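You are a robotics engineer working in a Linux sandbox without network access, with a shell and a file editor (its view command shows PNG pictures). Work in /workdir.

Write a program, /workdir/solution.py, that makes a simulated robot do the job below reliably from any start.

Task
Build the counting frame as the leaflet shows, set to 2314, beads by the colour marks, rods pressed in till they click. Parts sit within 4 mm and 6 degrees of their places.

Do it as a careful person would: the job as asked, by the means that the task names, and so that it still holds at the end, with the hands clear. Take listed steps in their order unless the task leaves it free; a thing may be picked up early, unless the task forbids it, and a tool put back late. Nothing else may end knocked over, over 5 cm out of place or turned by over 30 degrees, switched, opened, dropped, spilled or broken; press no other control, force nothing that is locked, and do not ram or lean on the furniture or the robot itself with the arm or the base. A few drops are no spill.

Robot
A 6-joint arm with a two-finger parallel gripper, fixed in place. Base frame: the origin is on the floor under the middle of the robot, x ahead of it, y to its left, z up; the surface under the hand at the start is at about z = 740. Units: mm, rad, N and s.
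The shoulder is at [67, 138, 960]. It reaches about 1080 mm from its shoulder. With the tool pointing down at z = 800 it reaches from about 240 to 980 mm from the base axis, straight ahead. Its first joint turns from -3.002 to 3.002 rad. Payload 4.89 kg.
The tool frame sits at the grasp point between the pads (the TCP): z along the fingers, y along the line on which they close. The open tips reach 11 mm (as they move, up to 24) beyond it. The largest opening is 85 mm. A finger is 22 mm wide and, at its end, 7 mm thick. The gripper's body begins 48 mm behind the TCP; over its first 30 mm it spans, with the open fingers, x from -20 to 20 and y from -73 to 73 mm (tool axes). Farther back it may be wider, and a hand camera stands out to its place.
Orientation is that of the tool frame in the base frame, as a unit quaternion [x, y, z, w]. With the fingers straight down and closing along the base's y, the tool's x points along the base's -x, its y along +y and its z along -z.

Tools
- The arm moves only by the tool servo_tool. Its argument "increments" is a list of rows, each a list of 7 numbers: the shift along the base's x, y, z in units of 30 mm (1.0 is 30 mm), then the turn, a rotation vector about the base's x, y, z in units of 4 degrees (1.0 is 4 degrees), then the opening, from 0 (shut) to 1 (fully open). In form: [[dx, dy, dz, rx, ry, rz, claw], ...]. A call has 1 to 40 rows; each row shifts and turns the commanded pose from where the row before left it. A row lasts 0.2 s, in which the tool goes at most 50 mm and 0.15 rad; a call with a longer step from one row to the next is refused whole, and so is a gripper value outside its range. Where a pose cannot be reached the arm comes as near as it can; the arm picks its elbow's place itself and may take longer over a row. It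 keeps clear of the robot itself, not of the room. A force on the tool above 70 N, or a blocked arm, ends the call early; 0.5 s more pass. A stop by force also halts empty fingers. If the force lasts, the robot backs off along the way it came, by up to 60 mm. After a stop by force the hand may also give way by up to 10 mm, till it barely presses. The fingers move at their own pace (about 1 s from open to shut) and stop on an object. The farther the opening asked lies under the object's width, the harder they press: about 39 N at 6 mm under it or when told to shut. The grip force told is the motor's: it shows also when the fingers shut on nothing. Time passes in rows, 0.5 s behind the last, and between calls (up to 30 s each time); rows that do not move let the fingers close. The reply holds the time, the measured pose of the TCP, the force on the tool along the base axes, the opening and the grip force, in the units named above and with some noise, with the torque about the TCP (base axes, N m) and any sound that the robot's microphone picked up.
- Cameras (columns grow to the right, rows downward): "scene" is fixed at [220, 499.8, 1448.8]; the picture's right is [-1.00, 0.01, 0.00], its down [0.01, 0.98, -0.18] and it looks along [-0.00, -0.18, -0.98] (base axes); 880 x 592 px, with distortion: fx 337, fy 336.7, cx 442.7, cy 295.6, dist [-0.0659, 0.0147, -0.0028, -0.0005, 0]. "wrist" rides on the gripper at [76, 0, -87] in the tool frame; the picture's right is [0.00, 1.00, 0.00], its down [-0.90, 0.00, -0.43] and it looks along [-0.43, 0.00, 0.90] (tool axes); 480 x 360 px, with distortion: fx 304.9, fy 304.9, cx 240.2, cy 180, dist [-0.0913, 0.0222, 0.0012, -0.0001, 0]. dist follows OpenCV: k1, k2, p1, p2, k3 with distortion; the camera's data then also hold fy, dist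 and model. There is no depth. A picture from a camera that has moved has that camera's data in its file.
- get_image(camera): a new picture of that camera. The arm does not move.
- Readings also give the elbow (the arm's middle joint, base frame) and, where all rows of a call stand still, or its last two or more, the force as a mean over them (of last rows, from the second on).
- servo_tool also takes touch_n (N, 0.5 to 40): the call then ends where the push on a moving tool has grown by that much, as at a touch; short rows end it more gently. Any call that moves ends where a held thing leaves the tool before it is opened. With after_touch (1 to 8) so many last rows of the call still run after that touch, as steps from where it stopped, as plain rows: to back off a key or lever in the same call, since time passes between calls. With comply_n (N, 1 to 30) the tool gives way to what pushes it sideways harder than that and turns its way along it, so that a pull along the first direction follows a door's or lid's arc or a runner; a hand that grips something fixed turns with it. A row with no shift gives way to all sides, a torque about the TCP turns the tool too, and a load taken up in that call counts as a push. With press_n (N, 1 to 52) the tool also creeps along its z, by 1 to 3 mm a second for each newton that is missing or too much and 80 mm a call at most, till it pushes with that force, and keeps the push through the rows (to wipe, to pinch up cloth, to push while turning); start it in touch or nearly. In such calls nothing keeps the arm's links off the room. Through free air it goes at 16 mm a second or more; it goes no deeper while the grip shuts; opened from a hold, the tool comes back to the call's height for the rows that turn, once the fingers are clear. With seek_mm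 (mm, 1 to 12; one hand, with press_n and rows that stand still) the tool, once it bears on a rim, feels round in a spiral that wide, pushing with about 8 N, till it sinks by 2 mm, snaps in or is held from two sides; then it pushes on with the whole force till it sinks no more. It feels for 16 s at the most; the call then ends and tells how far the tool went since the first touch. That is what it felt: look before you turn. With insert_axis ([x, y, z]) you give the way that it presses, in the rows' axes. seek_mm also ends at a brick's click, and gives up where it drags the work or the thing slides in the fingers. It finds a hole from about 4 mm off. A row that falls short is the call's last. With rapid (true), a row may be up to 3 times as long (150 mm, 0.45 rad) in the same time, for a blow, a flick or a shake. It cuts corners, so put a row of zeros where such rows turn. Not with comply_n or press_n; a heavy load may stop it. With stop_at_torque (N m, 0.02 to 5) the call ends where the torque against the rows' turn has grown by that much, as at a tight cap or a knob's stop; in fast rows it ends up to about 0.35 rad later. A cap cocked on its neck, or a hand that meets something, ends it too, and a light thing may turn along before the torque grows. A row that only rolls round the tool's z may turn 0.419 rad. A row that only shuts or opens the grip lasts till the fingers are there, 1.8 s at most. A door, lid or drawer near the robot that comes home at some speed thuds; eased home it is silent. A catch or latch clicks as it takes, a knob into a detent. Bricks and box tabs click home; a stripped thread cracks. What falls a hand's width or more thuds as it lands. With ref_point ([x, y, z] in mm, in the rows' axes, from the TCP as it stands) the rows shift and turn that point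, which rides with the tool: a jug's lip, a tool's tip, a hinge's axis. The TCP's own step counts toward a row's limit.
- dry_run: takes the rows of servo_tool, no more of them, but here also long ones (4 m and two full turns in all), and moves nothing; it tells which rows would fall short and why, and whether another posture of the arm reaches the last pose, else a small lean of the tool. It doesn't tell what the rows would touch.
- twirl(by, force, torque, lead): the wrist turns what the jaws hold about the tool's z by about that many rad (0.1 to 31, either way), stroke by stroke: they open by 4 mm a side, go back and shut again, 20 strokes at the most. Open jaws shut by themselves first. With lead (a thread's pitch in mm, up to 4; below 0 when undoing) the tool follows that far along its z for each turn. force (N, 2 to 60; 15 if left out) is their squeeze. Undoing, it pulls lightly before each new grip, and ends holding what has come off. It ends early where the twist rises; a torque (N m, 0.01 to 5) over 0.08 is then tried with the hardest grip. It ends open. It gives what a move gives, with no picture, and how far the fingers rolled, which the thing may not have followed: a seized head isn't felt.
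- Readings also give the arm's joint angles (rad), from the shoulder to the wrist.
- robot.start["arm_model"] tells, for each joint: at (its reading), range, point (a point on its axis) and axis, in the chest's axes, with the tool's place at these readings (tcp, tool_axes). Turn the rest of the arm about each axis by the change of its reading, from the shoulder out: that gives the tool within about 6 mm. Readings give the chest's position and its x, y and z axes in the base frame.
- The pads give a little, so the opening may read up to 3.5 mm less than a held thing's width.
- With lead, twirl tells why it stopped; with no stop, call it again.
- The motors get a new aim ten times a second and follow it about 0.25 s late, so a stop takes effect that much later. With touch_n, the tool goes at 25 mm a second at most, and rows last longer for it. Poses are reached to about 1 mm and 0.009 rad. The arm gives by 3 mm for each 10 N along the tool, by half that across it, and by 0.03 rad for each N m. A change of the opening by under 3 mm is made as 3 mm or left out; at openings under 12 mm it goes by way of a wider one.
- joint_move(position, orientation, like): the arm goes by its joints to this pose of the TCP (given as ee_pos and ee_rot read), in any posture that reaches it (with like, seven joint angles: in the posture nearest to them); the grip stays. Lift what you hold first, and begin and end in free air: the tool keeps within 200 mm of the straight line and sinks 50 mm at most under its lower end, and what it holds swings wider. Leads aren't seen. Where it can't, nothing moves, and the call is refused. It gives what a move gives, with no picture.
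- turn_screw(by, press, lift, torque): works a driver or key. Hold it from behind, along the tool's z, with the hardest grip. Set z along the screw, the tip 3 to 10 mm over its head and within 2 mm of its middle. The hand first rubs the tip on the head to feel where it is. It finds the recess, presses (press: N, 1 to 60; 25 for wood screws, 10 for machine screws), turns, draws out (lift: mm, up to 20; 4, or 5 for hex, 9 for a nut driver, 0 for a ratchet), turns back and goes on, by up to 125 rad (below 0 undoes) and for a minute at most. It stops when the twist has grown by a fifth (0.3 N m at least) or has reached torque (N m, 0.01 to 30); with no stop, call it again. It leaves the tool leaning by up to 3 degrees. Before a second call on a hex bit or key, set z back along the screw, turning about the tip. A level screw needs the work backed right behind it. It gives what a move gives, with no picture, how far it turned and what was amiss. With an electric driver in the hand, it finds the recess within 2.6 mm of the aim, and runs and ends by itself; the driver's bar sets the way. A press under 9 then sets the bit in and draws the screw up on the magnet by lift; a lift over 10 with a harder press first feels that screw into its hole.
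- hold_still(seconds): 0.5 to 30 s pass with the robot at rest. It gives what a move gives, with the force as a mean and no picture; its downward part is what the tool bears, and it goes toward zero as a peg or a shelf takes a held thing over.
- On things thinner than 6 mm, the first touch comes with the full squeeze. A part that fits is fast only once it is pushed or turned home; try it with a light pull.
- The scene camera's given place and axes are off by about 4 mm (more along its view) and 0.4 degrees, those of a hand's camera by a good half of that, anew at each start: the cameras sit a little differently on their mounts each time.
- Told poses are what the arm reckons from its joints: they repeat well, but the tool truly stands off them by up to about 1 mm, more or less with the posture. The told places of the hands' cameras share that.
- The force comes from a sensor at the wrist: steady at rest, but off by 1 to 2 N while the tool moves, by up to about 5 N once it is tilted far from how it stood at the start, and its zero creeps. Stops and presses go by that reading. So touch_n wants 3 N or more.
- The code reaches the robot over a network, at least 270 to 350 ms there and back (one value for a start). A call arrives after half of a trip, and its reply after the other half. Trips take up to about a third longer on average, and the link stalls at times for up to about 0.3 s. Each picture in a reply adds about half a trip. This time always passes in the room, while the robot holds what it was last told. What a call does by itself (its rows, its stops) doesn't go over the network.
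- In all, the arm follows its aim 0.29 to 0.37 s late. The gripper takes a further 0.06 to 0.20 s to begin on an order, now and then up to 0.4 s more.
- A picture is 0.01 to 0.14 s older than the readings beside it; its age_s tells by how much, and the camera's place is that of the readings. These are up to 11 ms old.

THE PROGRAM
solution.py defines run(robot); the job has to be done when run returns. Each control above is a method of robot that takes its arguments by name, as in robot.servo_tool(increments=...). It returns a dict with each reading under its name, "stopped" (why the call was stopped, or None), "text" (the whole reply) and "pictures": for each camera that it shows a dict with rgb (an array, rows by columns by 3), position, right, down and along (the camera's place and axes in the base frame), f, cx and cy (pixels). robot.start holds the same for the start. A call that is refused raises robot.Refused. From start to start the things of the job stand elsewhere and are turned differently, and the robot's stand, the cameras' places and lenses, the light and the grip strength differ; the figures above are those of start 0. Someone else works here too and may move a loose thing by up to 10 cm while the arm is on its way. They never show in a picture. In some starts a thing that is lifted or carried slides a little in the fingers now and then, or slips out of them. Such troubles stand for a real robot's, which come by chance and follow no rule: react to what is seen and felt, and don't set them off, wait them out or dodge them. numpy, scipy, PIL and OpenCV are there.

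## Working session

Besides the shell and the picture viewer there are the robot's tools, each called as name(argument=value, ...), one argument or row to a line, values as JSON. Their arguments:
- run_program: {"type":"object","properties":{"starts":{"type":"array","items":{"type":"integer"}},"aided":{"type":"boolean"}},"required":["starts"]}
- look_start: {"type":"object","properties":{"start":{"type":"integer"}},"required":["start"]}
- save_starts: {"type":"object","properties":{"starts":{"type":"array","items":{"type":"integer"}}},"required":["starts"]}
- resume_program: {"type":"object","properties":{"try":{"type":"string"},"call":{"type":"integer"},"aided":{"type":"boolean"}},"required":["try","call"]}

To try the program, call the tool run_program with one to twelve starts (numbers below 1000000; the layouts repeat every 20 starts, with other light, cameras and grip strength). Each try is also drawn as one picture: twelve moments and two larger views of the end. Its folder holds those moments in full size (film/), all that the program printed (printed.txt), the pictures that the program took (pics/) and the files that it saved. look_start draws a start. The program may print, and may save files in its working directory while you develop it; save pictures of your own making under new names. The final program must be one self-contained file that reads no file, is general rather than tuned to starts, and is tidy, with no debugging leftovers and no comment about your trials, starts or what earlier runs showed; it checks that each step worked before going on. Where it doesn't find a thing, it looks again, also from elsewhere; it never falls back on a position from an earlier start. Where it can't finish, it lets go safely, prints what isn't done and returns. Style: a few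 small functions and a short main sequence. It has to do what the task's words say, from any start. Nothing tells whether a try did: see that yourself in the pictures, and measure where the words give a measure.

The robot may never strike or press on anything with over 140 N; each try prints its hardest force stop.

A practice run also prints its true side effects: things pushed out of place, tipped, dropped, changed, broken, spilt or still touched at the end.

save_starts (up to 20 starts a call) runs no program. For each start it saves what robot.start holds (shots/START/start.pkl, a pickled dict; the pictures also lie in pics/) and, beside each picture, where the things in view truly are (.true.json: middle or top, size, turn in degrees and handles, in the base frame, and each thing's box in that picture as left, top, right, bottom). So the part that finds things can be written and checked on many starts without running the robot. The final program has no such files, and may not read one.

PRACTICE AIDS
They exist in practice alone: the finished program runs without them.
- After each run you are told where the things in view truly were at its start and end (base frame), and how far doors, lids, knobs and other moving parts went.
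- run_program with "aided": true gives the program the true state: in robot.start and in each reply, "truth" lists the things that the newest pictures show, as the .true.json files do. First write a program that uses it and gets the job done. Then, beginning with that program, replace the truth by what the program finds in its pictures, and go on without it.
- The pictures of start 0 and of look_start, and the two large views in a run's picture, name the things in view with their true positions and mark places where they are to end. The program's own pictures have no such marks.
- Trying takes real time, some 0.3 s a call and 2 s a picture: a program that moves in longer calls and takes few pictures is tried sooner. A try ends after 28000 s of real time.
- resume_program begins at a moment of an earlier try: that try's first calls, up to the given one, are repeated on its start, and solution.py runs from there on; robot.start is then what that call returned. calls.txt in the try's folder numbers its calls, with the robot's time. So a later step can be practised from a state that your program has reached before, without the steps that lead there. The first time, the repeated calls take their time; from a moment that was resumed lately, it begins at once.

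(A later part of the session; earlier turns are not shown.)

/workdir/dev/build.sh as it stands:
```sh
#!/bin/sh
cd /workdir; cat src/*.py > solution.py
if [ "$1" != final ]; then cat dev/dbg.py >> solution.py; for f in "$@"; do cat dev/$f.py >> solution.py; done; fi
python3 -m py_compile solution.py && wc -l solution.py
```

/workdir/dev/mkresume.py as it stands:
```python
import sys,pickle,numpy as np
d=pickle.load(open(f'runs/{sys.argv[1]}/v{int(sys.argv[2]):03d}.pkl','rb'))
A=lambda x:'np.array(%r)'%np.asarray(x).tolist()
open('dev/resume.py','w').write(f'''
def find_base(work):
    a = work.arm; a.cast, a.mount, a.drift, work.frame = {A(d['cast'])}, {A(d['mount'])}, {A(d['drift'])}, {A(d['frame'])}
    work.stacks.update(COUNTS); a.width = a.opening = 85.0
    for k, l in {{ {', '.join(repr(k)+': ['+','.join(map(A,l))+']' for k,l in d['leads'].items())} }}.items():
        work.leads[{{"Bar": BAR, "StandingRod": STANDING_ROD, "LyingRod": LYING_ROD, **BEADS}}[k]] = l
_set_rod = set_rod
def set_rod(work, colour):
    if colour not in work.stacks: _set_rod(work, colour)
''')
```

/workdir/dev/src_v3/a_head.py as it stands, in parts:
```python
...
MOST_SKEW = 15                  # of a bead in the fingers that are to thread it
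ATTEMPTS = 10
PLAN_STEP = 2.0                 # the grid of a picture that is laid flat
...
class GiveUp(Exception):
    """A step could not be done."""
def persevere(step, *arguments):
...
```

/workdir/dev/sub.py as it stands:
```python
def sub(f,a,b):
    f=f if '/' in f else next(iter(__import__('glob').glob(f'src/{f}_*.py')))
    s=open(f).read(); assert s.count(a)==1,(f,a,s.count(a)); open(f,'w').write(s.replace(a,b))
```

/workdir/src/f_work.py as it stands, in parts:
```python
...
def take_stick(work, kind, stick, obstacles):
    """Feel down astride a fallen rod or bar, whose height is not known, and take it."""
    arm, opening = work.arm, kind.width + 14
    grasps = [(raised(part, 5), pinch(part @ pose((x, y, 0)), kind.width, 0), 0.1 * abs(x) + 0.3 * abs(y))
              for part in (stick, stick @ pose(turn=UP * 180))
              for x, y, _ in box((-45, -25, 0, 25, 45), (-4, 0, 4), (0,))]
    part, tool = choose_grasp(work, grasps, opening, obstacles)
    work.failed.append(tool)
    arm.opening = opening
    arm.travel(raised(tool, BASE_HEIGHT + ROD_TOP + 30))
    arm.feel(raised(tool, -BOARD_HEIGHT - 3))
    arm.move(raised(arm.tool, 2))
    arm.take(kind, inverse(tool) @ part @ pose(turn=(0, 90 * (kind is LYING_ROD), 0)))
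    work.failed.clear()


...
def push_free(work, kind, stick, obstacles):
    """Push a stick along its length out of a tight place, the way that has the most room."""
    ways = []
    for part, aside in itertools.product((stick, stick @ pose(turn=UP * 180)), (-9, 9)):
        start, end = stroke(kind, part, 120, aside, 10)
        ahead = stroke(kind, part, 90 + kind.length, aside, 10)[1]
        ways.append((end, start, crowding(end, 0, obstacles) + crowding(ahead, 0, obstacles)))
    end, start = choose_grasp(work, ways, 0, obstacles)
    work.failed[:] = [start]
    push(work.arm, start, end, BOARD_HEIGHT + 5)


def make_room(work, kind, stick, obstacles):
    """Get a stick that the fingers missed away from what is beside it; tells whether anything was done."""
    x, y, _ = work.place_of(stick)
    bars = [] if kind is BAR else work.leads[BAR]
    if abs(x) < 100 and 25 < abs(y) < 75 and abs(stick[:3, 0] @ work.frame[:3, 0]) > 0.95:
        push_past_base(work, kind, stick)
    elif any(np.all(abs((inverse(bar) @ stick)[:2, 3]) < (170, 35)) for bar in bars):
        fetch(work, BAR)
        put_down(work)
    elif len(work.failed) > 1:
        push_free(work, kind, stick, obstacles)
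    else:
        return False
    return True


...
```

resume_program(
  try="036_start141",
  call=65,
  aided=true,
)

```text
start 141: the program ran to its end; ended at 163 s after 26 calls; force stops 0; side effects: none; picture: runs/037_start141/film.png
truly, at the start (base frame, mm): counting bead middle [735.0, 318.0, 757.0], turned -45.0 degrees; counting bead middle [253.0, 542.0, 757.0], turned 46.0 degrees; counting bead middle [750.0, 189.0, 757.0], turned -31.0 degrees; counting bead middle [318.0, 559.0, 757.0], turned -45.0 degrees; counting bead middle [590.0, 180.0, 757.0], turned -45.0 degrees; counting bead middle [832.0, 224.0, 753.0], turned 69.0 degrees; counting bead middle [366.0, 496.0, 757.0], turned -45.0 degrees; counting bead middle [683.0, 112.0, 757.0], turned -72.0 degrees; counting bead middle [317.0, 437.0, 757.0], turned -45.0 degrees; counting bead middle [665.0, 248.0, 757.0], turned -45.0 degrees; top bar middle [460.0, 318.0, 757.0], turned -42.0 degrees; wooden rod middle [380.0, 615.0, 821.0], turned -135.0 degrees; wooden rod middle [417.0, 652.0, 821.0], turned -135.0 degrees; wooden rod middle [417.0, 579.0, 821.0], turned -135.0 degrees; wooden rod middle [454.0, 615.0, 821.0], turned -135.0 degrees; craft board middle [527.0, 385.0, 744.0], turned -45.0 degrees
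truly, at the end (base frame, mm): counting bead middle [735.0, 318.0, 757.0], turned -45.0 degrees; counting bead middle [253.0, 542.0, 757.0], turned 46.0 degrees; counting bead middle [750.0, 189.0, 757.0], turned -31.0 degrees; counting bead middle [318.0, 558.0, 757.0], turned -44.0 degrees; counting bead middle [590.0, 180.0, 757.0], turned -45.0 degrees; counting bead middle [832.0, 224.0, 753.0], turned 69.0 degrees; counting bead middle [366.0, 496.0, 757.0], turned -45.0 degrees; counting bead middle [683.0, 112.0, 757.0], turned -72.0 degrees; counting bead middle [317.0, 437.0, 757.0], turned -45.0 degrees; counting bead middle [665.0, 248.0, 757.0], turned -45.0 degrees; top bar middle [460.0, 318.0, 757.0], turned -42.0 degrees; wooden rod middle [255.0, 625.0, 745.0], turned -48.0 degrees; wooden rod middle [417.0, 652.0, 821.0], turned -135.0 degrees; wooden rod middle [489.0, 479.0, 825.0], turned -135.0 degrees; wooden rod middle [533.0, 436.0, 825.0], turned -135.0 degrees; counting frame base middle [555.0, 414.0, 764.0], turned -45.0 degrees
Stopped: rods only. Not done: the green rod, the blue rod, red bead 1, red bead 2, yellow bead 1, yellow bead 2, yellow bead 3, green bead 1, blue bead 1, blue bead 2, blue bead 3, blue bead 4, the top bar.
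calls 26 t 163.2 events
```

```bash
cd /workdir && cat >> dev/resume.py <<'E'
def set_rod(work, colour):
    persevere(rescue, work, LYING_ROD); raise GiveUp("rods only")
E
dev/build.sh resume rodonly
```

```text
1345 solution.py
```

resume_program(
  try="036_start141",
  call=65,
  aided=true,
)

```text
start 141: the program ran to its end; ended at 398 s after 131 calls; force stops 0; side effects: none; picture: runs/038_start141/film.png
truly, at the start (base frame, mm): counting bead middle [735.0, 318.0, 757.0], turned -45.0 degrees; counting bead middle [253.0, 542.0, 757.0], turned 46.0 degrees; counting bead middle [750.0, 189.0, 757.0], turned -31.0 degrees; counting bead middle [318.0, 559.0, 757.0], turned -45.0 degrees; counting bead middle [590.0, 180.0, 757.0], turned -45.0 degrees; counting bead middle [832.0, 224.0, 753.0], turned 69.0 degrees; counting bead middle [366.0, 496.0, 757.0], turned -45.0 degrees; counting bead middle [683.0, 112.0, 757.0], turned -72.0 degrees; counting bead middle [317.0, 437.0, 757.0], turned -45.0 degrees; counting bead middle [665.0, 248.0, 757.0], turned -45.0 degrees; top bar middle [460.0, 318.0, 757.0], turned -42.0 degrees; wooden rod middle [380.0, 615.0, 821.0], turned -135.0 degrees; wooden rod middle [417.0, 652.0, 821.0], turned -135.0 degrees; wooden rod middle [417.0, 579.0, 821.0], turned -135.0 degrees; wooden rod middle [454.0, 615.0, 821.0], turned -135.0 degrees; craft board middle [527.0, 385.0, 744.0], turned -45.0 degrees
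truly, at the end (base frame, mm): counting bead middle [735.0, 318.0, 757.0], turned -45.0 degrees; counting bead middle [253.0, 542.0, 757.0], turned 46.0 degrees; counting bead middle [750.0, 189.0, 757.0], turned -31.0 degrees; counting bead middle [318.0, 558.0, 757.0], turned -44.0 degrees; counting bead middle [590.0, 180.0, 757.0], turned -45.0 degrees; counting bead middle [832.0, 224.0, 753.0], turned 69.0 degrees; counting bead middle [366.0, 496.0, 757.0], turned -45.0 degrees; counting bead middle [683.0, 112.0, 757.0], turned -72.0 degrees; counting bead middle [317.0, 437.0, 757.0], turned -45.0 degrees; counting bead middle [665.0, 248.0, 757.0], turned -45.0 degrees; top bar middle [460.0, 318.0, 757.0], turned -42.0 degrees; wooden rod middle [237.0, 614.0, 745.0], turned -48.0 degrees; wooden rod middle [417.0, 652.0, 821.0], turned -135.0 degrees; wooden rod middle [489.0, 479.0, 825.0], turned -135.0 degrees; wooden rod middle [454.0, 615.0, 821.0], turned -135.0 degrees; counting frame base middle [555.0, 414.0, 764.0], turned -45.0 degrees
Stopped: the fingers missed the part. Not done: the red rod, the yellow rod, the green rod, the blue rod, red bead 1, red bead 2, yellow bead 1, yellow bead 2, yellow bead 3, green bead 1, blue bead 1, blue bead 2, blue bead 3, blue bead 4, the top bar.
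calls 131 t 397.8 events rescueLyingRod@12:fingers missed the part rescueLyingRod@25:fingers missed the part rescueLyingRod@38:part lay too close to an rescueLyingRod@51:fingers missed the part rescueLyingRod@64:part lay too close to an rescueLyingRod@77:fingers missed the part rescueLyingRod@90:part lay too close to an rescueLyingRod@103:fingers missed the part rescueLyingRod@116:part lay too close to an rescueLyingRod@129:fingers missed the part
```

```bash
cd /workdir && grep "choose\|feel\|push \[\|put_down" runs/038_start141/log.txt | cut -c1-130
```

```text
[6 127] choose_grasp [24] part (-360, -60, -27) tilt 0 yaw -0 held [ 0.  4. 21.] [0. 0. 0.] crowd 32.9
[8 138] feel [] left 48.3 err [ 1.27  0.63 48.3 ]
[19 154] choose_grasp [24] part (-360, -60, -27) tilt 0 yaw -0 held [-25.   4.  21.] [0. 0. 0.] crowd 33.8
[21 165] feel [] left 47.4 err [ 0.75  1.21 47.4 ]
[32 181] choose_grasp [0] part (-347, -5, -1) tilt 170 yaw 90 held [   0. -160.    0.] [  0. 180.  -0.] crowd -0.0
[35 192] feel [] left 0.9 err [ 0.58  0.61 -0.43]
[37 196] feel [5, 10] left 106.6 err [-75.06 -75.73   0.83]
[38 198] push [] (-347, -165, -1) (-347, -5, -1) [-0.12  0.12 -0.98]
[45 209] choose_grasp [24] part (-360, -59, -27) tilt 0 yaw -0 held [ 0.  4. 21.] [0. 0. 0.] crowd 32.9
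[47 220] feel [] left 48.1 err [ 0.87  1.03 48.1 ]
[58 235] choose_grasp [0] part (-347, -115, -1) tilt 170 yaw -90 held [   0. -160.    0.] [  0. 180.   0.] crowd 7.2
[61 246] feel [] left 0.9 err [-0.33  0.83 -0.23]
[63 254] feel [5, 10] left 1.9 err [1.51 1.07 0.15]
[64 256] push [] (-346, 45, -1) (-347, -115, -1) [-0.12  0.12 -0.98]
[71 266] choose_grasp [24] part (-362, -73, -27) tilt 0 yaw -3 held [25.  4. 21.] [-0.  0.  0.] crowd 31.1
[73 277] feel [] left 49.0 err [ 0.34  0.04 49.  ]
[84 293] choose_grasp [0] part (-346, -20, -1) tilt 170 yaw 87 held [   0. -160.    0.] [ -0. 180.  -0.] crowd -0.0
[87 303] feel [] left 1.0 err [-0.64  0.11  0.77]
[89 308] feel [5, 10] left 114.8 err [-85.34 -76.75   2.26]
[90 309] push [] (-355, -180, -1) (-346, -20, -1) [-0.12  0.13 -0.98]
[97 320] choose_grasp [24] part (-361, -69, -27) tilt 0 yaw -3 held [-0.  4. 21.] [-0.  0.  0.] crowd 33.8
[99 330] feel [] left 47.8 err [ 0.12 -0.13 47.8 ]
[110 346] choose_grasp [0] part (-351, -125, -1) tilt 170 yaw -93 held [  -0. -160.    0.] [  0. 180.  -0.] crowd 6.9
[113 356] feel [] left 0.7 err [ 0.47 -0.45 -0.23]
[115 363] feel [5, 10] left 52.3 err [38.47 35.31  1.98]
[116 364] push [] (-342, 35, -1) (-351, -125, -1) [-0.12  0.13 -0.98]
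[123 376] choose_grasp [24] part (-364, -83, -27) tilt 0 yaw -3 held [-0.  4. 21.] [-0.  0.  0.] crowd 33.7
[125 386] feel [] left 48.8 err [-0.31  0.43 48.8 ]
```

```bash
cd /workdir && python3 - <<'E'
exec(open('dev/sub.py').read())
sub('f','(-9, 9)):','(-6.5, 6.5)):')
E
dev/build.sh resume rodonly
```

```text
1345 solution.py
```

resume_program(
  try="036_start141",
  call=65,
  aided=true,
)

```text
start 141: the program ran to its end; ended at 389 s after 129 calls; force stops 0; side effects: none; picture: runs/039_start141/film.png
truly, at the start (base frame, mm): counting bead middle [735.0, 318.0, 757.0], turned -45.0 degrees; counting bead middle [253.0, 542.0, 757.0], turned 46.0 degrees; counting bead middle [750.0, 189.0, 757.0], turned -31.0 degrees; counting bead middle [318.0, 559.0, 757.0], turned -45.0 degrees; counting bead middle [590.0, 180.0, 757.0], turned -45.0 degrees; counting bead middle [832.0, 224.0, 753.0], turned 69.0 degrees; counting bead middle [366.0, 496.0, 757.0], turned -45.0 degrees; counting bead middle [683.0, 112.0, 757.0], turned -72.0 degrees; counting bead middle [317.0, 437.0, 757.0], turned -45.0 degrees; counting bead middle [665.0, 248.0, 757.0], turned -45.0 degrees; top bar middle [460.0, 318.0, 757.0], turned -42.0 degrees; wooden rod middle [380.0, 615.0, 821.0], turned -135.0 degrees; wooden rod middle [417.0, 652.0, 821.0], turned -135.0 degrees; wooden rod middle [417.0, 579.0, 821.0], turned -135.0 degrees; wooden rod middle [454.0, 615.0, 821.0], turned -135.0 degrees; craft board middle [527.0, 385.0, 744.0], turned -45.0 degrees
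truly, at the end (base frame, mm): counting bead middle [735.0, 318.0, 757.0], turned -45.0 degrees; counting bead middle [253.0, 542.0, 757.0], turned 46.0 degrees; counting bead middle [750.0, 189.0, 757.0], turned -31.0 degrees; counting bead middle [318.0, 558.0, 757.0], turned -44.0 degrees; counting bead middle [590.0, 180.0, 757.0], turned -45.0 degrees; counting bead middle [832.0, 224.0, 753.0], turned 69.0 degrees; counting bead middle [366.0, 496.0, 757.0], turned -45.0 degrees; counting bead middle [683.0, 112.0, 757.0], turned -72.0 degrees; counting bead middle [317.0, 437.0, 757.0], turned -45.0 degrees; counting bead middle [665.0, 248.0, 757.0], turned -45.0 degrees; top bar middle [460.0, 318.0, 757.0], turned -42.0 degrees; wooden rod middle [263.0, 632.0, 745.0], turned -49.0 degrees; wooden rod middle [417.0, 652.0, 821.0], turned -135.0 degrees; wooden rod middle [489.0, 479.0, 825.0], turned -135.0 degrees; wooden rod middle [454.0, 615.0, 821.0], turned -135.0 degrees; counting frame base middle [555.0, 414.0, 764.0], turned -45.0 degrees
Stopped: the fingers missed the part. Not done: the red rod, the yellow rod, the green rod, the blue rod, red bead 1, red bead 2, yellow bead 1, yellow bead 2, yellow bead 3, green bead 1, blue bead 1, blue bead 2, blue bead 3, blue bead 4, the top bar.
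calls 129 t 388.5 events rescueLyingRod@12:fingers missed the part rescueLyingRod@25:fingers missed the part rescueLyingRod@38:part lay too close to an rescueLyingRod@51:fingers missed the part rescueLyingRod@62:part lay too close to an rescueLyingRod@75:fingers missed the part rescueLyingRod@88:part lay too close to an rescueLyingRod@101:fingers missed the part rescueLyingRod@114:part lay too close to an rescueLyingRod@127:fingers missed the part
```

```bash
cd /workdir && grep "choose\|feel\|push \[\|put_down" runs/039_start141/log.txt | cut -c1-130
```

```text
[6 127] choose_grasp [24] part (-360, -59, -27) tilt 0 yaw -0 held [ 0.  4. 21.] [0. 0. 0.] crowd 30.0
[8 138] feel [] left 49.0 err [ 0.67  1.03 49.  ]
[19 154] choose_grasp [24] part (-359, -59, -27) tilt 0 yaw -0 held [25.  4. 21.] [0. 0. 0.] crowd 33.5
[21 165] feel [] left 48.3 err [ 0.39 -0.44 48.3 ]
[32 181] choose_grasp [0] part (-349, -4, -1) tilt 170 yaw 90 held [   0. -160.    0.] [  0. 180.  -0.] crowd -0.0
[35 191] feel [] left 0.7 err [-0.36  0.45 -0.43]
[37 195] feel [5, 10] left 119.2 err [-83.8  -84.79   2.55]
[38 197] push [] (-349, -164, -1) (-349, -4, -1) [-0.12  0.12 -0.98]
[45 208] choose_grasp [24] part (-361, -54, -27) tilt 0 yaw -0 held [ 0.  4. 21.] [0. 0. 0.] crowd 32.9
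[47 219] feel [] left 47.8 err [ 0.47  0.53 47.8 ]
[58 234] choose_grasp [0] part (-350, -110, -1) tilt 170 yaw -90 held [   0. -160.    0.] [  0. 180.   0.] crowd 7.5
[61 243] feel [] left 35.0 err [ 0.42 -0.48 34.97]
[62 244] push [] (-350, 50, -1) (-350, -110, -1) [-0.12  0.12 -0.98]
[69 255] choose_grasp [24] part (-361, -55, -27) tilt 0 yaw -0 held [ 0.  4. 21.] [0. 0. 0.] crowd 32.9
[71 266] feel [] left 47.8 err [ 0.47  0.43 47.8 ]
[82 281] choose_grasp [0] part (-349, 1, -1) tilt 170 yaw 90 held [  -0. -160.    0.] [  0. 180.  -0.] crowd -0.0
[85 292] feel [] left 0.6 err [ 0.33  0.16 -0.43]
[87 296] feel [5, 10] left 117.1 err [-82.4  -83.18   2.31]
[88 297] push [] (-349, -159, -1) (-349, 1, -1) [-0.12  0.12 -0.98]
[95 309] choose_grasp [24] part (-360, -59, -27) tilt 0 yaw -3 held [ 0.  4. 21.] [-0.  0.  0.] crowd 31.9
[97 320] feel [] left 47.1 err [ 0.54  0.42 47.1 ]
[108 335] choose_grasp [0] part (-350, -104, -1) tilt 170 yaw -90 held [   0. -160.    0.] [  0. 180.   0.] crowd 14.1
[111 346] feel [] left 10.2 err [-0.11 -0.63 10.17]
[113 354] feel [5, 10] left 2.0 err [ 0.53 -1.79  0.58]
[114 356] push [] (-350, 56, -1) (-350, -104, -1) [-0.12  0.12 -0.98]
[121 366] choose_grasp [24] part (-360, -59, -27) tilt 0 yaw -3 held [-0.  4. 21.] [-0.  0.  0.] crowd 32.8
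[123 377] feel [] left 44.9 err [ 1.02 -0.13 44.9 ]
```

```bash
cd /workdir && python3 - <<'E'
exec(open('dev/sub.py').read())
sub('f','(-6.5, 6.5)):','(-7, 7)):')
E
python3 dev/mkresume.py 036_start217 23 && sed -i 's/work.stacks.update(COUNTS)/work.stacks.update(red=0, yellow=0, green=0)/' dev/resume.py && cat >> dev/resume.py <<'E'
_fb = find_base
def find_base(work):
    _fb(work); work.leads[STANDING_ROD] = []
    persevere(rescue, work, LYING_ROD)
E
dev/build.sh resume rodonly
```

```text
1343 solution.py
```

resume_program(
  try="032_start217",
  call=111,
  aided=true,
)

```text
start 217: the program ran to its end; ended at 469 s after 126 calls; force stops 0; side effects: none; picture: runs/040_start217/film.png
truly, at the start (base frame, mm): counting bead middle [700.0, 283.0, 757.0], turned -45.0 degrees; counting bead middle [173.0, 447.0, 755.0], turned 51.0 degrees; counting bead middle [727.0, 127.0, 754.0], turned 106.0 degrees; counting bead middle [283.0, 523.0, 757.0], turned -45.0 degrees; counting bead middle [555.0, 145.0, 757.0], turned -45.0 degrees; counting bead middle [853.0, 220.0, 749.0], turned -173.0 degrees; counting bead middle [331.0, 461.0, 757.0], turned -45.0 degrees; counting bead middle [679.0, 79.0, 754.0], turned 47.0 degrees; counting bead middle [281.0, 402.0, 757.0], turned -45.0 degrees; counting bead middle [629.0, 212.0, 757.0], turned -45.0 degrees; top bar middle [424.0, 283.0, 757.0], turned -42.0 degrees; wooden rod middle [345.0, 580.0, 821.0], turned -135.0 degrees; wooden rod middle [382.0, 617.0, 821.0], turned -135.0 degrees; wooden rod middle [382.0, 543.0, 821.0], turned -135.0 degrees; wooden rod middle [418.0, 580.0, 821.0], turned -135.0 degrees; craft board middle [491.0, 350.0, 744.0], turned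 -45.0 degrees
truly, at the end (base frame, mm): counting bead middle [700.0, 283.0, 757.0], turned -45.0 degrees; counting bead middle [173.0, 447.0, 755.0], turned 51.0 degrees; counting bead middle [727.0, 127.0, 754.0], turned 107.0 degrees; counting bead middle [236.0, 454.0, 757.0], turned -44.0 degrees; counting bead middle [555.0, 145.0, 757.0], turned -45.0 degrees; counting bead middle [853.0, 220.0, 749.0], turned -173.0 degrees; counting bead middle [327.0, 445.0, 757.0], turned -65.0 degrees; counting bead middle [680.0, 79.0, 754.0], turned 46.0 degrees; counting bead middle [282.0, 402.0, 757.0], turned -45.0 degrees; counting bead middle [630.0, 212.0, 757.0], turned -45.0 degrees; top bar middle [425.0, 283.0, 757.0], turned -42.0 degrees; wooden rod middle [498.0, 400.0, 825.0], turned -134.0 degrees; wooden rod middle [449.0, 340.0, 753.0], turned 50.0 degrees; wooden rod middle [454.0, 444.0, 825.0], turned -135.0 degrees; wooden rod middle [542.0, 357.0, 825.0], turned -135.0 degrees; counting frame base middle [520.0, 378.0, 764.0], turned -45.0 degrees
Stopped: the part lay too close to another. Not done: finding the base, the red rod, the yellow rod, the green rod, the blue rod, red bead 1, red bead 2, yellow bead 1, yellow bead 2, yellow bead 3, green bead 1, blue bead 1, blue bead 2, blue bead 3, blue bead 4, the top bar.
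calls 126 t 469.3 events rescueLyingRod@12:fingers missed the part rescueLyingRod@25:fingers missed the part rescueLyingRod@36:part lay too close to an rescueLyingRod@50:fingers missed the part rescueLyingRod@61:part lay too close to an rescueLyingRod@74:fingers missed the part rescueLyingRod@85:part lay too close to an rescueLyingRod@98:fingers missed the part rescueLyingRod@111:part lay too close to an rescueLyingRod@124:part lay too close to an
```

```bash
cd /workdir && grep "sticks\|choose\|feel\|push \[\|put_down" runs/040_start217/log.txt | cut -c1-130
```

```text
[2 194] sticks ['LyingRod'] [((-171, -57, -12), 81)]
[4 199] sticks ['LyingRod'] [((-166, -52, -12), 81)]
[6 201] sticks ['LyingRod'] [((-166, -52, -12), 81)]
[6 201] choose_grasp [24] part (-166, -52, -27) tilt 0 yaw 81 held [-0.  0. 21.] [-0.  0. -0.] crowd 11.1
[8 212] feel [] left 25.9 err [ 0.7  0.  25.9]
[15 223] sticks ['LyingRod'] [((-171, -56, -12), 81)]
[17 228] sticks ['LyingRod'] [((-166, -53, -12), 81)]
[19 230] sticks ['LyingRod'] [((-166, -51, -12), 81)]
[19 230] choose_grasp [24] part (-166, -51, -27) tilt 0 yaw 81 held [45.  0. 21.] [-0.  0. -0.] crowd 13.6
[21 241] feel [] left 25.0 err [ 0.34 -0.19 25.  ]
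[28 252] sticks ['LyingRod'] [((-170, -56, -12), 81)]
[30 257] sticks ['LyingRod'] [((-165, -52, -12), 81)]
[32 259] sticks ['LyingRod'] [((-165, -52, -12), 81)]
[32 259] choose_grasp [0] part (-113, -72, -1) tilt 170 yaw -9 held [   0. -160.    0.] [ -0. 180.   0.] crowd 15.6
[35 268] feel [] left 25.4 err [ 0.02  0.27 25.37]
[36 270] push [] (-271, -47, -1) (-113, -72, -1) [ 0.14  0.1  -0.98]
[39 273] sticks ['LyingRod'] [((-171, -57, -12), 81)]
[41 278] sticks ['LyingRod'] [((-164, -52, -12), 81)]
[43 280] sticks ['LyingRod'] [((-165, -52, -12), 81)]
[43 280] choose_grasp [24] part (-165, -52, -27) tilt 0 yaw -99 held [-0. -4. 21.] [-0.  0. -0.] crowd 10.4
[46 297] feel [] left 22.4 err [-0.24  1.15 22.4 ]
[53 309] sticks ['LyingRod'] [((-171, -57, -12), 81)]
[55 314] sticks ['LyingRod'] [((-164, -52, -12), 81)]
[57 316] sticks ['LyingRod'] [((-164, -52, -12), 81)]
[57 316] choose_grasp [0] part (-112, -72, -1) tilt 170 yaw -9 held [   0. -160.    0.] [ -0. 180.   0.] crowd 15.2
[60 325] feel [] left 25.4 err [ 0.52  0.77 25.37]
[61 326] push [] (-270, -46, -1) (-112, -72, -1) [ 0.14  0.1  -0.98]
[64 330] sticks ['LyingRod'] [((-170, -56, -12), 81)]
[66 335] sticks ['LyingRod'] [((-165, -52, -12), 81)]
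[68 336] sticks ['LyingRod'] [((-165, -51, -12), 81)]
[68 336] choose_grasp [24] part (-165, -51, -27) tilt 0 yaw 81 held [-0. -0. 21.] [-0.  0. -0.] crowd 9.9
[70 348] feel [] left 23.8 err [ 0.3 -0.3 23.8]
[77 359] sticks ['LyingRod'] [((-171, -57, -12), 81), ((-217, -53, -12), 87)]
[79 364] sticks ['LyingRod'] [((-165, -52, -12), 81)]
[81 366] sticks ['LyingRod'] [((-165, -52, -12), 81)]
[81 366] choose_grasp [0] part (-112, -71, -1) tilt 170 yaw -9 held [   0. -160.    0.] [ -0. 180.   0.] crowd 15.1
[84 375] feel [] left 25.4 err [ 0.31  0.08 25.37]
[85 376] push [] (-270, -46, -1) (-112, -71, -1) [ 0.14  0.1  -0.98]
[88 380] sticks ['LyingRod'] [((-171, -57, -12), 81)]
[90 384] sticks ['LyingRod'] [((-165, -52, -12), 81)]
[92 386] sticks ['LyingRod'] [((-165, -52, -12), 81)]
[92 386] choose_grasp [24] part (-165, -52, -27) tilt 0 yaw 81 held [-0.  0. 21.] [-0.  0. -0.] crowd 10.0
[94 398] feel [] left 24.1 err [ 0.2  0.4 24.1]
[101 409] sticks ['LyingRod'] [((-170, -56, -12), 81)]
[103 414] sticks ['LyingRod'] [((-165, -52, -12), 81)]
[105 415] sticks ['LyingRod'] [((-165, -51, -12), 81)]
[105 415] choose_grasp [0] part (-113, -71, -1) tilt 170 yaw -9 held [   0. -160.    0.] [ -0. 180.   0.] crowd 15.2
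[108 426] feel [] left 7.5 err [0.52 0.47 7.47]
[110 434] feel [5, 10] left 2.2 err [-2.02  0.81  0.27]
[111 435] push [] (-271, -46, -1) (-113, -71, -1) [ 0.14  0.1  -0.98]
[114 439] sticks ['LyingRod'] [((-52, -75, -12), 81)]
[116 444] sticks ['LyingRod'] [((-41, -71, -12), 81)]
[118 446] sticks ['LyingRod'] [((-42, -71, -12), 81)]
[121 455] feel [] left 0.3 err [0.06 0.19 0.2 ]
[123 464] feel [5, 10] left 1.5 err [ 0.41 -1.23  0.8 ]
[124 466] push [] (-147, -85, -3) (46, -85, -3) [ 0.3   0.3  -0.91]
```

```bash
cd /workdir && python3 - <<'E'
exec(open('dev/sub.py').read())
sub('f','box((-45, -25, 0, 25, 45), (-4, 0, 4), (0,))','box(range(-52, 53, 4), (-4, 0, 4), (0,))')
sub('f','work.failed[:] = [start]','work.failed.append(start)')
sub('f','elif len(work.failed) > 1:','elif len(work.failed) % 3 == 0:')
sub('a','ATTEMPTS = 10','ATTEMPTS = 12')
E
dev/build.sh resume rodonly; cp dev/resume.py dev/resume217.py
```

```text
1343 solution.py
```

resume_program(
  try="032_start217",
  call=111,
  aided=true,
)

```text
start 217: the program ran to its end; ended at 333 s after 75 calls; force stops 0; side effects: none; picture: runs/041_start217/film.png
truly, at the start (base frame, mm): counting bead middle [700.0, 283.0, 757.0], turned -45.0 degrees; counting bead middle [173.0, 447.0, 755.0], turned 51.0 degrees; counting bead middle [727.0, 127.0, 754.0], turned 106.0 degrees; counting bead middle [283.0, 523.0, 757.0], turned -45.0 degrees; counting bead middle [555.0, 145.0, 757.0], turned -45.0 degrees; counting bead middle [853.0, 220.0, 749.0], turned -173.0 degrees; counting bead middle [331.0, 461.0, 757.0], turned -45.0 degrees; counting bead middle [679.0, 79.0, 754.0], turned 47.0 degrees; counting bead middle [281.0, 402.0, 757.0], turned -45.0 degrees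; counting bead middle [629.0, 212.0, 757.0], turned -45.0 degrees; top bar middle [424.0, 283.0, 757.0], turned -42.0 degrees; wooden rod middle [345.0, 580.0, 821.0], turned -135.0 degrees; wooden rod middle [382.0, 617.0, 821.0], turned -135.0 degrees; wooden rod middle [382.0, 543.0, 821.0], turned -135.0 degrees; wooden rod middle [418.0, 580.0, 821.0], turned -135.0 degrees; craft board middle [491.0, 350.0, 744.0], turned -45.0 degrees
truly, at the end (base frame, mm): counting bead middle [700.0, 283.0, 757.0], turned -45.0 degrees; counting bead middle [173.0, 447.0, 755.0], turned 51.0 degrees; counting bead middle [727.0, 127.0, 754.0], turned 107.0 degrees; counting bead middle [283.0, 523.0, 757.0], turned -45.0 degrees; counting bead middle [555.0, 145.0, 757.0], turned -45.0 degrees; counting bead middle [853.0, 220.0, 749.0], turned -173.0 degrees; counting bead middle [331.0, 461.0, 757.0], turned -45.0 degrees; counting bead middle [679.0, 79.0, 754.0], turned 47.0 degrees; counting bead middle [281.0, 402.0, 757.0], turned -45.0 degrees; counting bead middle [629.0, 212.0, 757.0], turned -45.0 degrees; top bar middle [424.0, 283.0, 757.0], turned -42.0 degrees; wooden rod middle [498.0, 400.0, 825.0], turned -135.0 degrees; wooden rod middle [585.0, 312.0, 825.0], turned -71.0 degrees; wooden rod middle [454.0, 444.0, 825.0], turned -136.0 degrees; wooden rod middle [541.0, 356.0, 825.0], turned -135.0 degrees; counting frame base middle [520.0, 378.0, 764.0], turned -45.0 degrees
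Stopped: rods only. Not done: red bead 1, red bead 2, yellow bead 1, yellow bead 2, yellow bead 3, green bead 1, blue bead 1, blue bead 2, blue bead 3, blue bead 4, the top bar.
calls 75 t 332.8 events
```

```bash
cd /workdir && grep "choose\|feel\|push \[\|put_down" runs/041_start217/log.txt | cut -c1-130; python3 dev/mkresume.py 029_start136 115 && sed -i 's/work.stacks.update(COUNTS)/work.stacks.update(red=0, yellow=0, green=0)/' dev/resume.py; dev/build.sh resume rodonly
```

```text
[6 201] choose_grasp [24] part (-165, -52, -27) tilt 0 yaw 81 held [-12.   0.  21.] [-0.  0. -0.] crowd 5.6
[9 214] feel [] left 8.8 err [0.26 0.4  8.8 ]
[18 235] feel [3] left 11.9 err [ 1.02  0.74 11.86]
[21 240] put_down [] (78, -83, 46)
[24 245] choose_grasp [] part (89, -84, -27) tilt 90 yaw -90 held [26.83  0.   57.38] [ 0. 45.  0.] crowd -0.0
[28 255] feel [5, 5] left 0.9 err [0.4  0.77 0.36]
[40 274] feel [] left 14.8 err [-0.23 -0.05 14.79]
[44 279] feel [3] left 22.4 err [-0.46 -0.35 22.36]
[45 281] feel [13] left 21.9 err [ 0.04 -0.05 21.86]
[48 286] feel [3] left 22.0 err [-0.22 -0.32 21.96]
[49 287] feel [13] left 21.8 err [-0.82  0.38 21.76]
[54 294] feel [3] left 13.6 err [-0.    0.21 13.56]
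[55 296] feel [13] left 13.1 err [ 0.2   0.41 13.06]
[60 303] feel [3] left 12.4 err [-0.29 -0.21 12.36]
[61 306] feel [13] left 11.4 err [ 0.51 -0.01 11.36]
[71 325] feel [2] left 6.9 err [ 0.62 -0.44  6.87]
1339 solution.py
```

resume_program(
  try="029_start136",
  call=115,
  aided=true,
)

```text
start 136: the program ran to its end; ended at 494 s after 140 calls; force stops 0; side effects: none; picture: runs/042_start136/film.png
truly, at the start (base frame, mm): counting bead middle [665.0, 389.0, 757.0], turned -45.0 degrees; counting bead middle [184.0, 573.0, 757.0], turned -45.0 degrees; counting bead middle [749.0, 219.0, 749.0], turned 101.0 degrees; counting bead middle [247.0, 629.0, 757.0], turned -45.0 degrees; counting bead middle [520.0, 251.0, 757.0], turned -45.0 degrees; counting bead middle [828.0, 329.0, 749.0], turned -122.0 degrees; counting bead middle [296.0, 567.0, 757.0], turned -45.0 degrees; counting bead middle [649.0, 113.0, 749.0], turned 46.0 degrees; counting bead middle [246.0, 508.0, 757.0], turned -45.0 degrees; counting bead middle [594.0, 318.0, 757.0], turned -45.0 degrees; top bar middle [389.0, 389.0, 757.0], turned -42.0 degrees; wooden rod middle [310.0, 686.0, 821.0], turned -135.0 degrees; wooden rod middle [346.0, 723.0, 821.0], turned -135.0 degrees; wooden rod middle [346.0, 649.0, 821.0], turned -135.0 degrees; wooden rod middle [383.0, 686.0, 821.0], turned -135.0 degrees; craft board middle [456.0, 456.0, 744.0], turned -45.0 degrees
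truly, at the end (base frame, mm): counting bead middle [665.0, 389.0, 757.0], turned -45.0 degrees; counting bead middle [184.0, 573.0, 757.0], turned -45.0 degrees; counting bead middle [749.0, 219.0, 749.0], turned 101.0 degrees; counting bead middle [247.0, 629.0, 757.0], turned -45.0 degrees; counting bead middle [520.0, 251.0, 757.0], turned -45.0 degrees; counting bead middle [828.0, 329.0, 749.0], turned -122.0 degrees; counting bead middle [296.0, 567.0, 757.0], turned -45.0 degrees; counting bead middle [649.0, 113.0, 749.0], turned 46.0 degrees; counting bead middle [246.0, 508.0, 757.0], turned -45.0 degrees; counting bead middle [594.0, 318.0, 757.0], turned -45.0 degrees; top bar middle [389.0, 389.0, 757.0], turned -42.0 degrees; wooden rod middle [463.0, 506.0, 825.0], turned -135.0 degrees; wooden rod middle [550.0, 419.0, 825.0], turned -16.0 degrees; wooden rod middle [419.0, 550.0, 825.0], turned -135.0 degrees; wooden rod middle [506.0, 462.0, 825.0], turned -135.0 degrees; counting frame base middle [485.0, 484.0, 764.0], turned -45.0 degrees
truly, parts that move: room door lever turns from 0 (shut) to 40 (open) degrees: -0 at the start, -0 to -0 on the way, -0 at the end
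Stopped: rods only. Not done: red bead 1, red bead 2, yellow bead 1, yellow bead 2, yellow bead 3, green bead 1, blue bead 1, blue bead 2, blue bead 3, blue bead 4, the top bar.
calls 140 t 493.5 events rescueLyingRod@39:fingers missed the part rescueLyingRod@52:fingers missed the part rescueLyingRod@65:fingers missed the part rescueLyingRod@78:part lay too close to an set_rodblue@100:rod is not in its hole set_rodblue@110:fingers missed the part
```

```bash
cd /workdir && cat > dev/manyrods.py <<'E'
_DROP["rod"] = 0.6; _MOST["rod"] = 3; _PATH["rod"] = 400
E
dev/build.sh drop manyrods rodonly
```

```text
1357 solution.py
```

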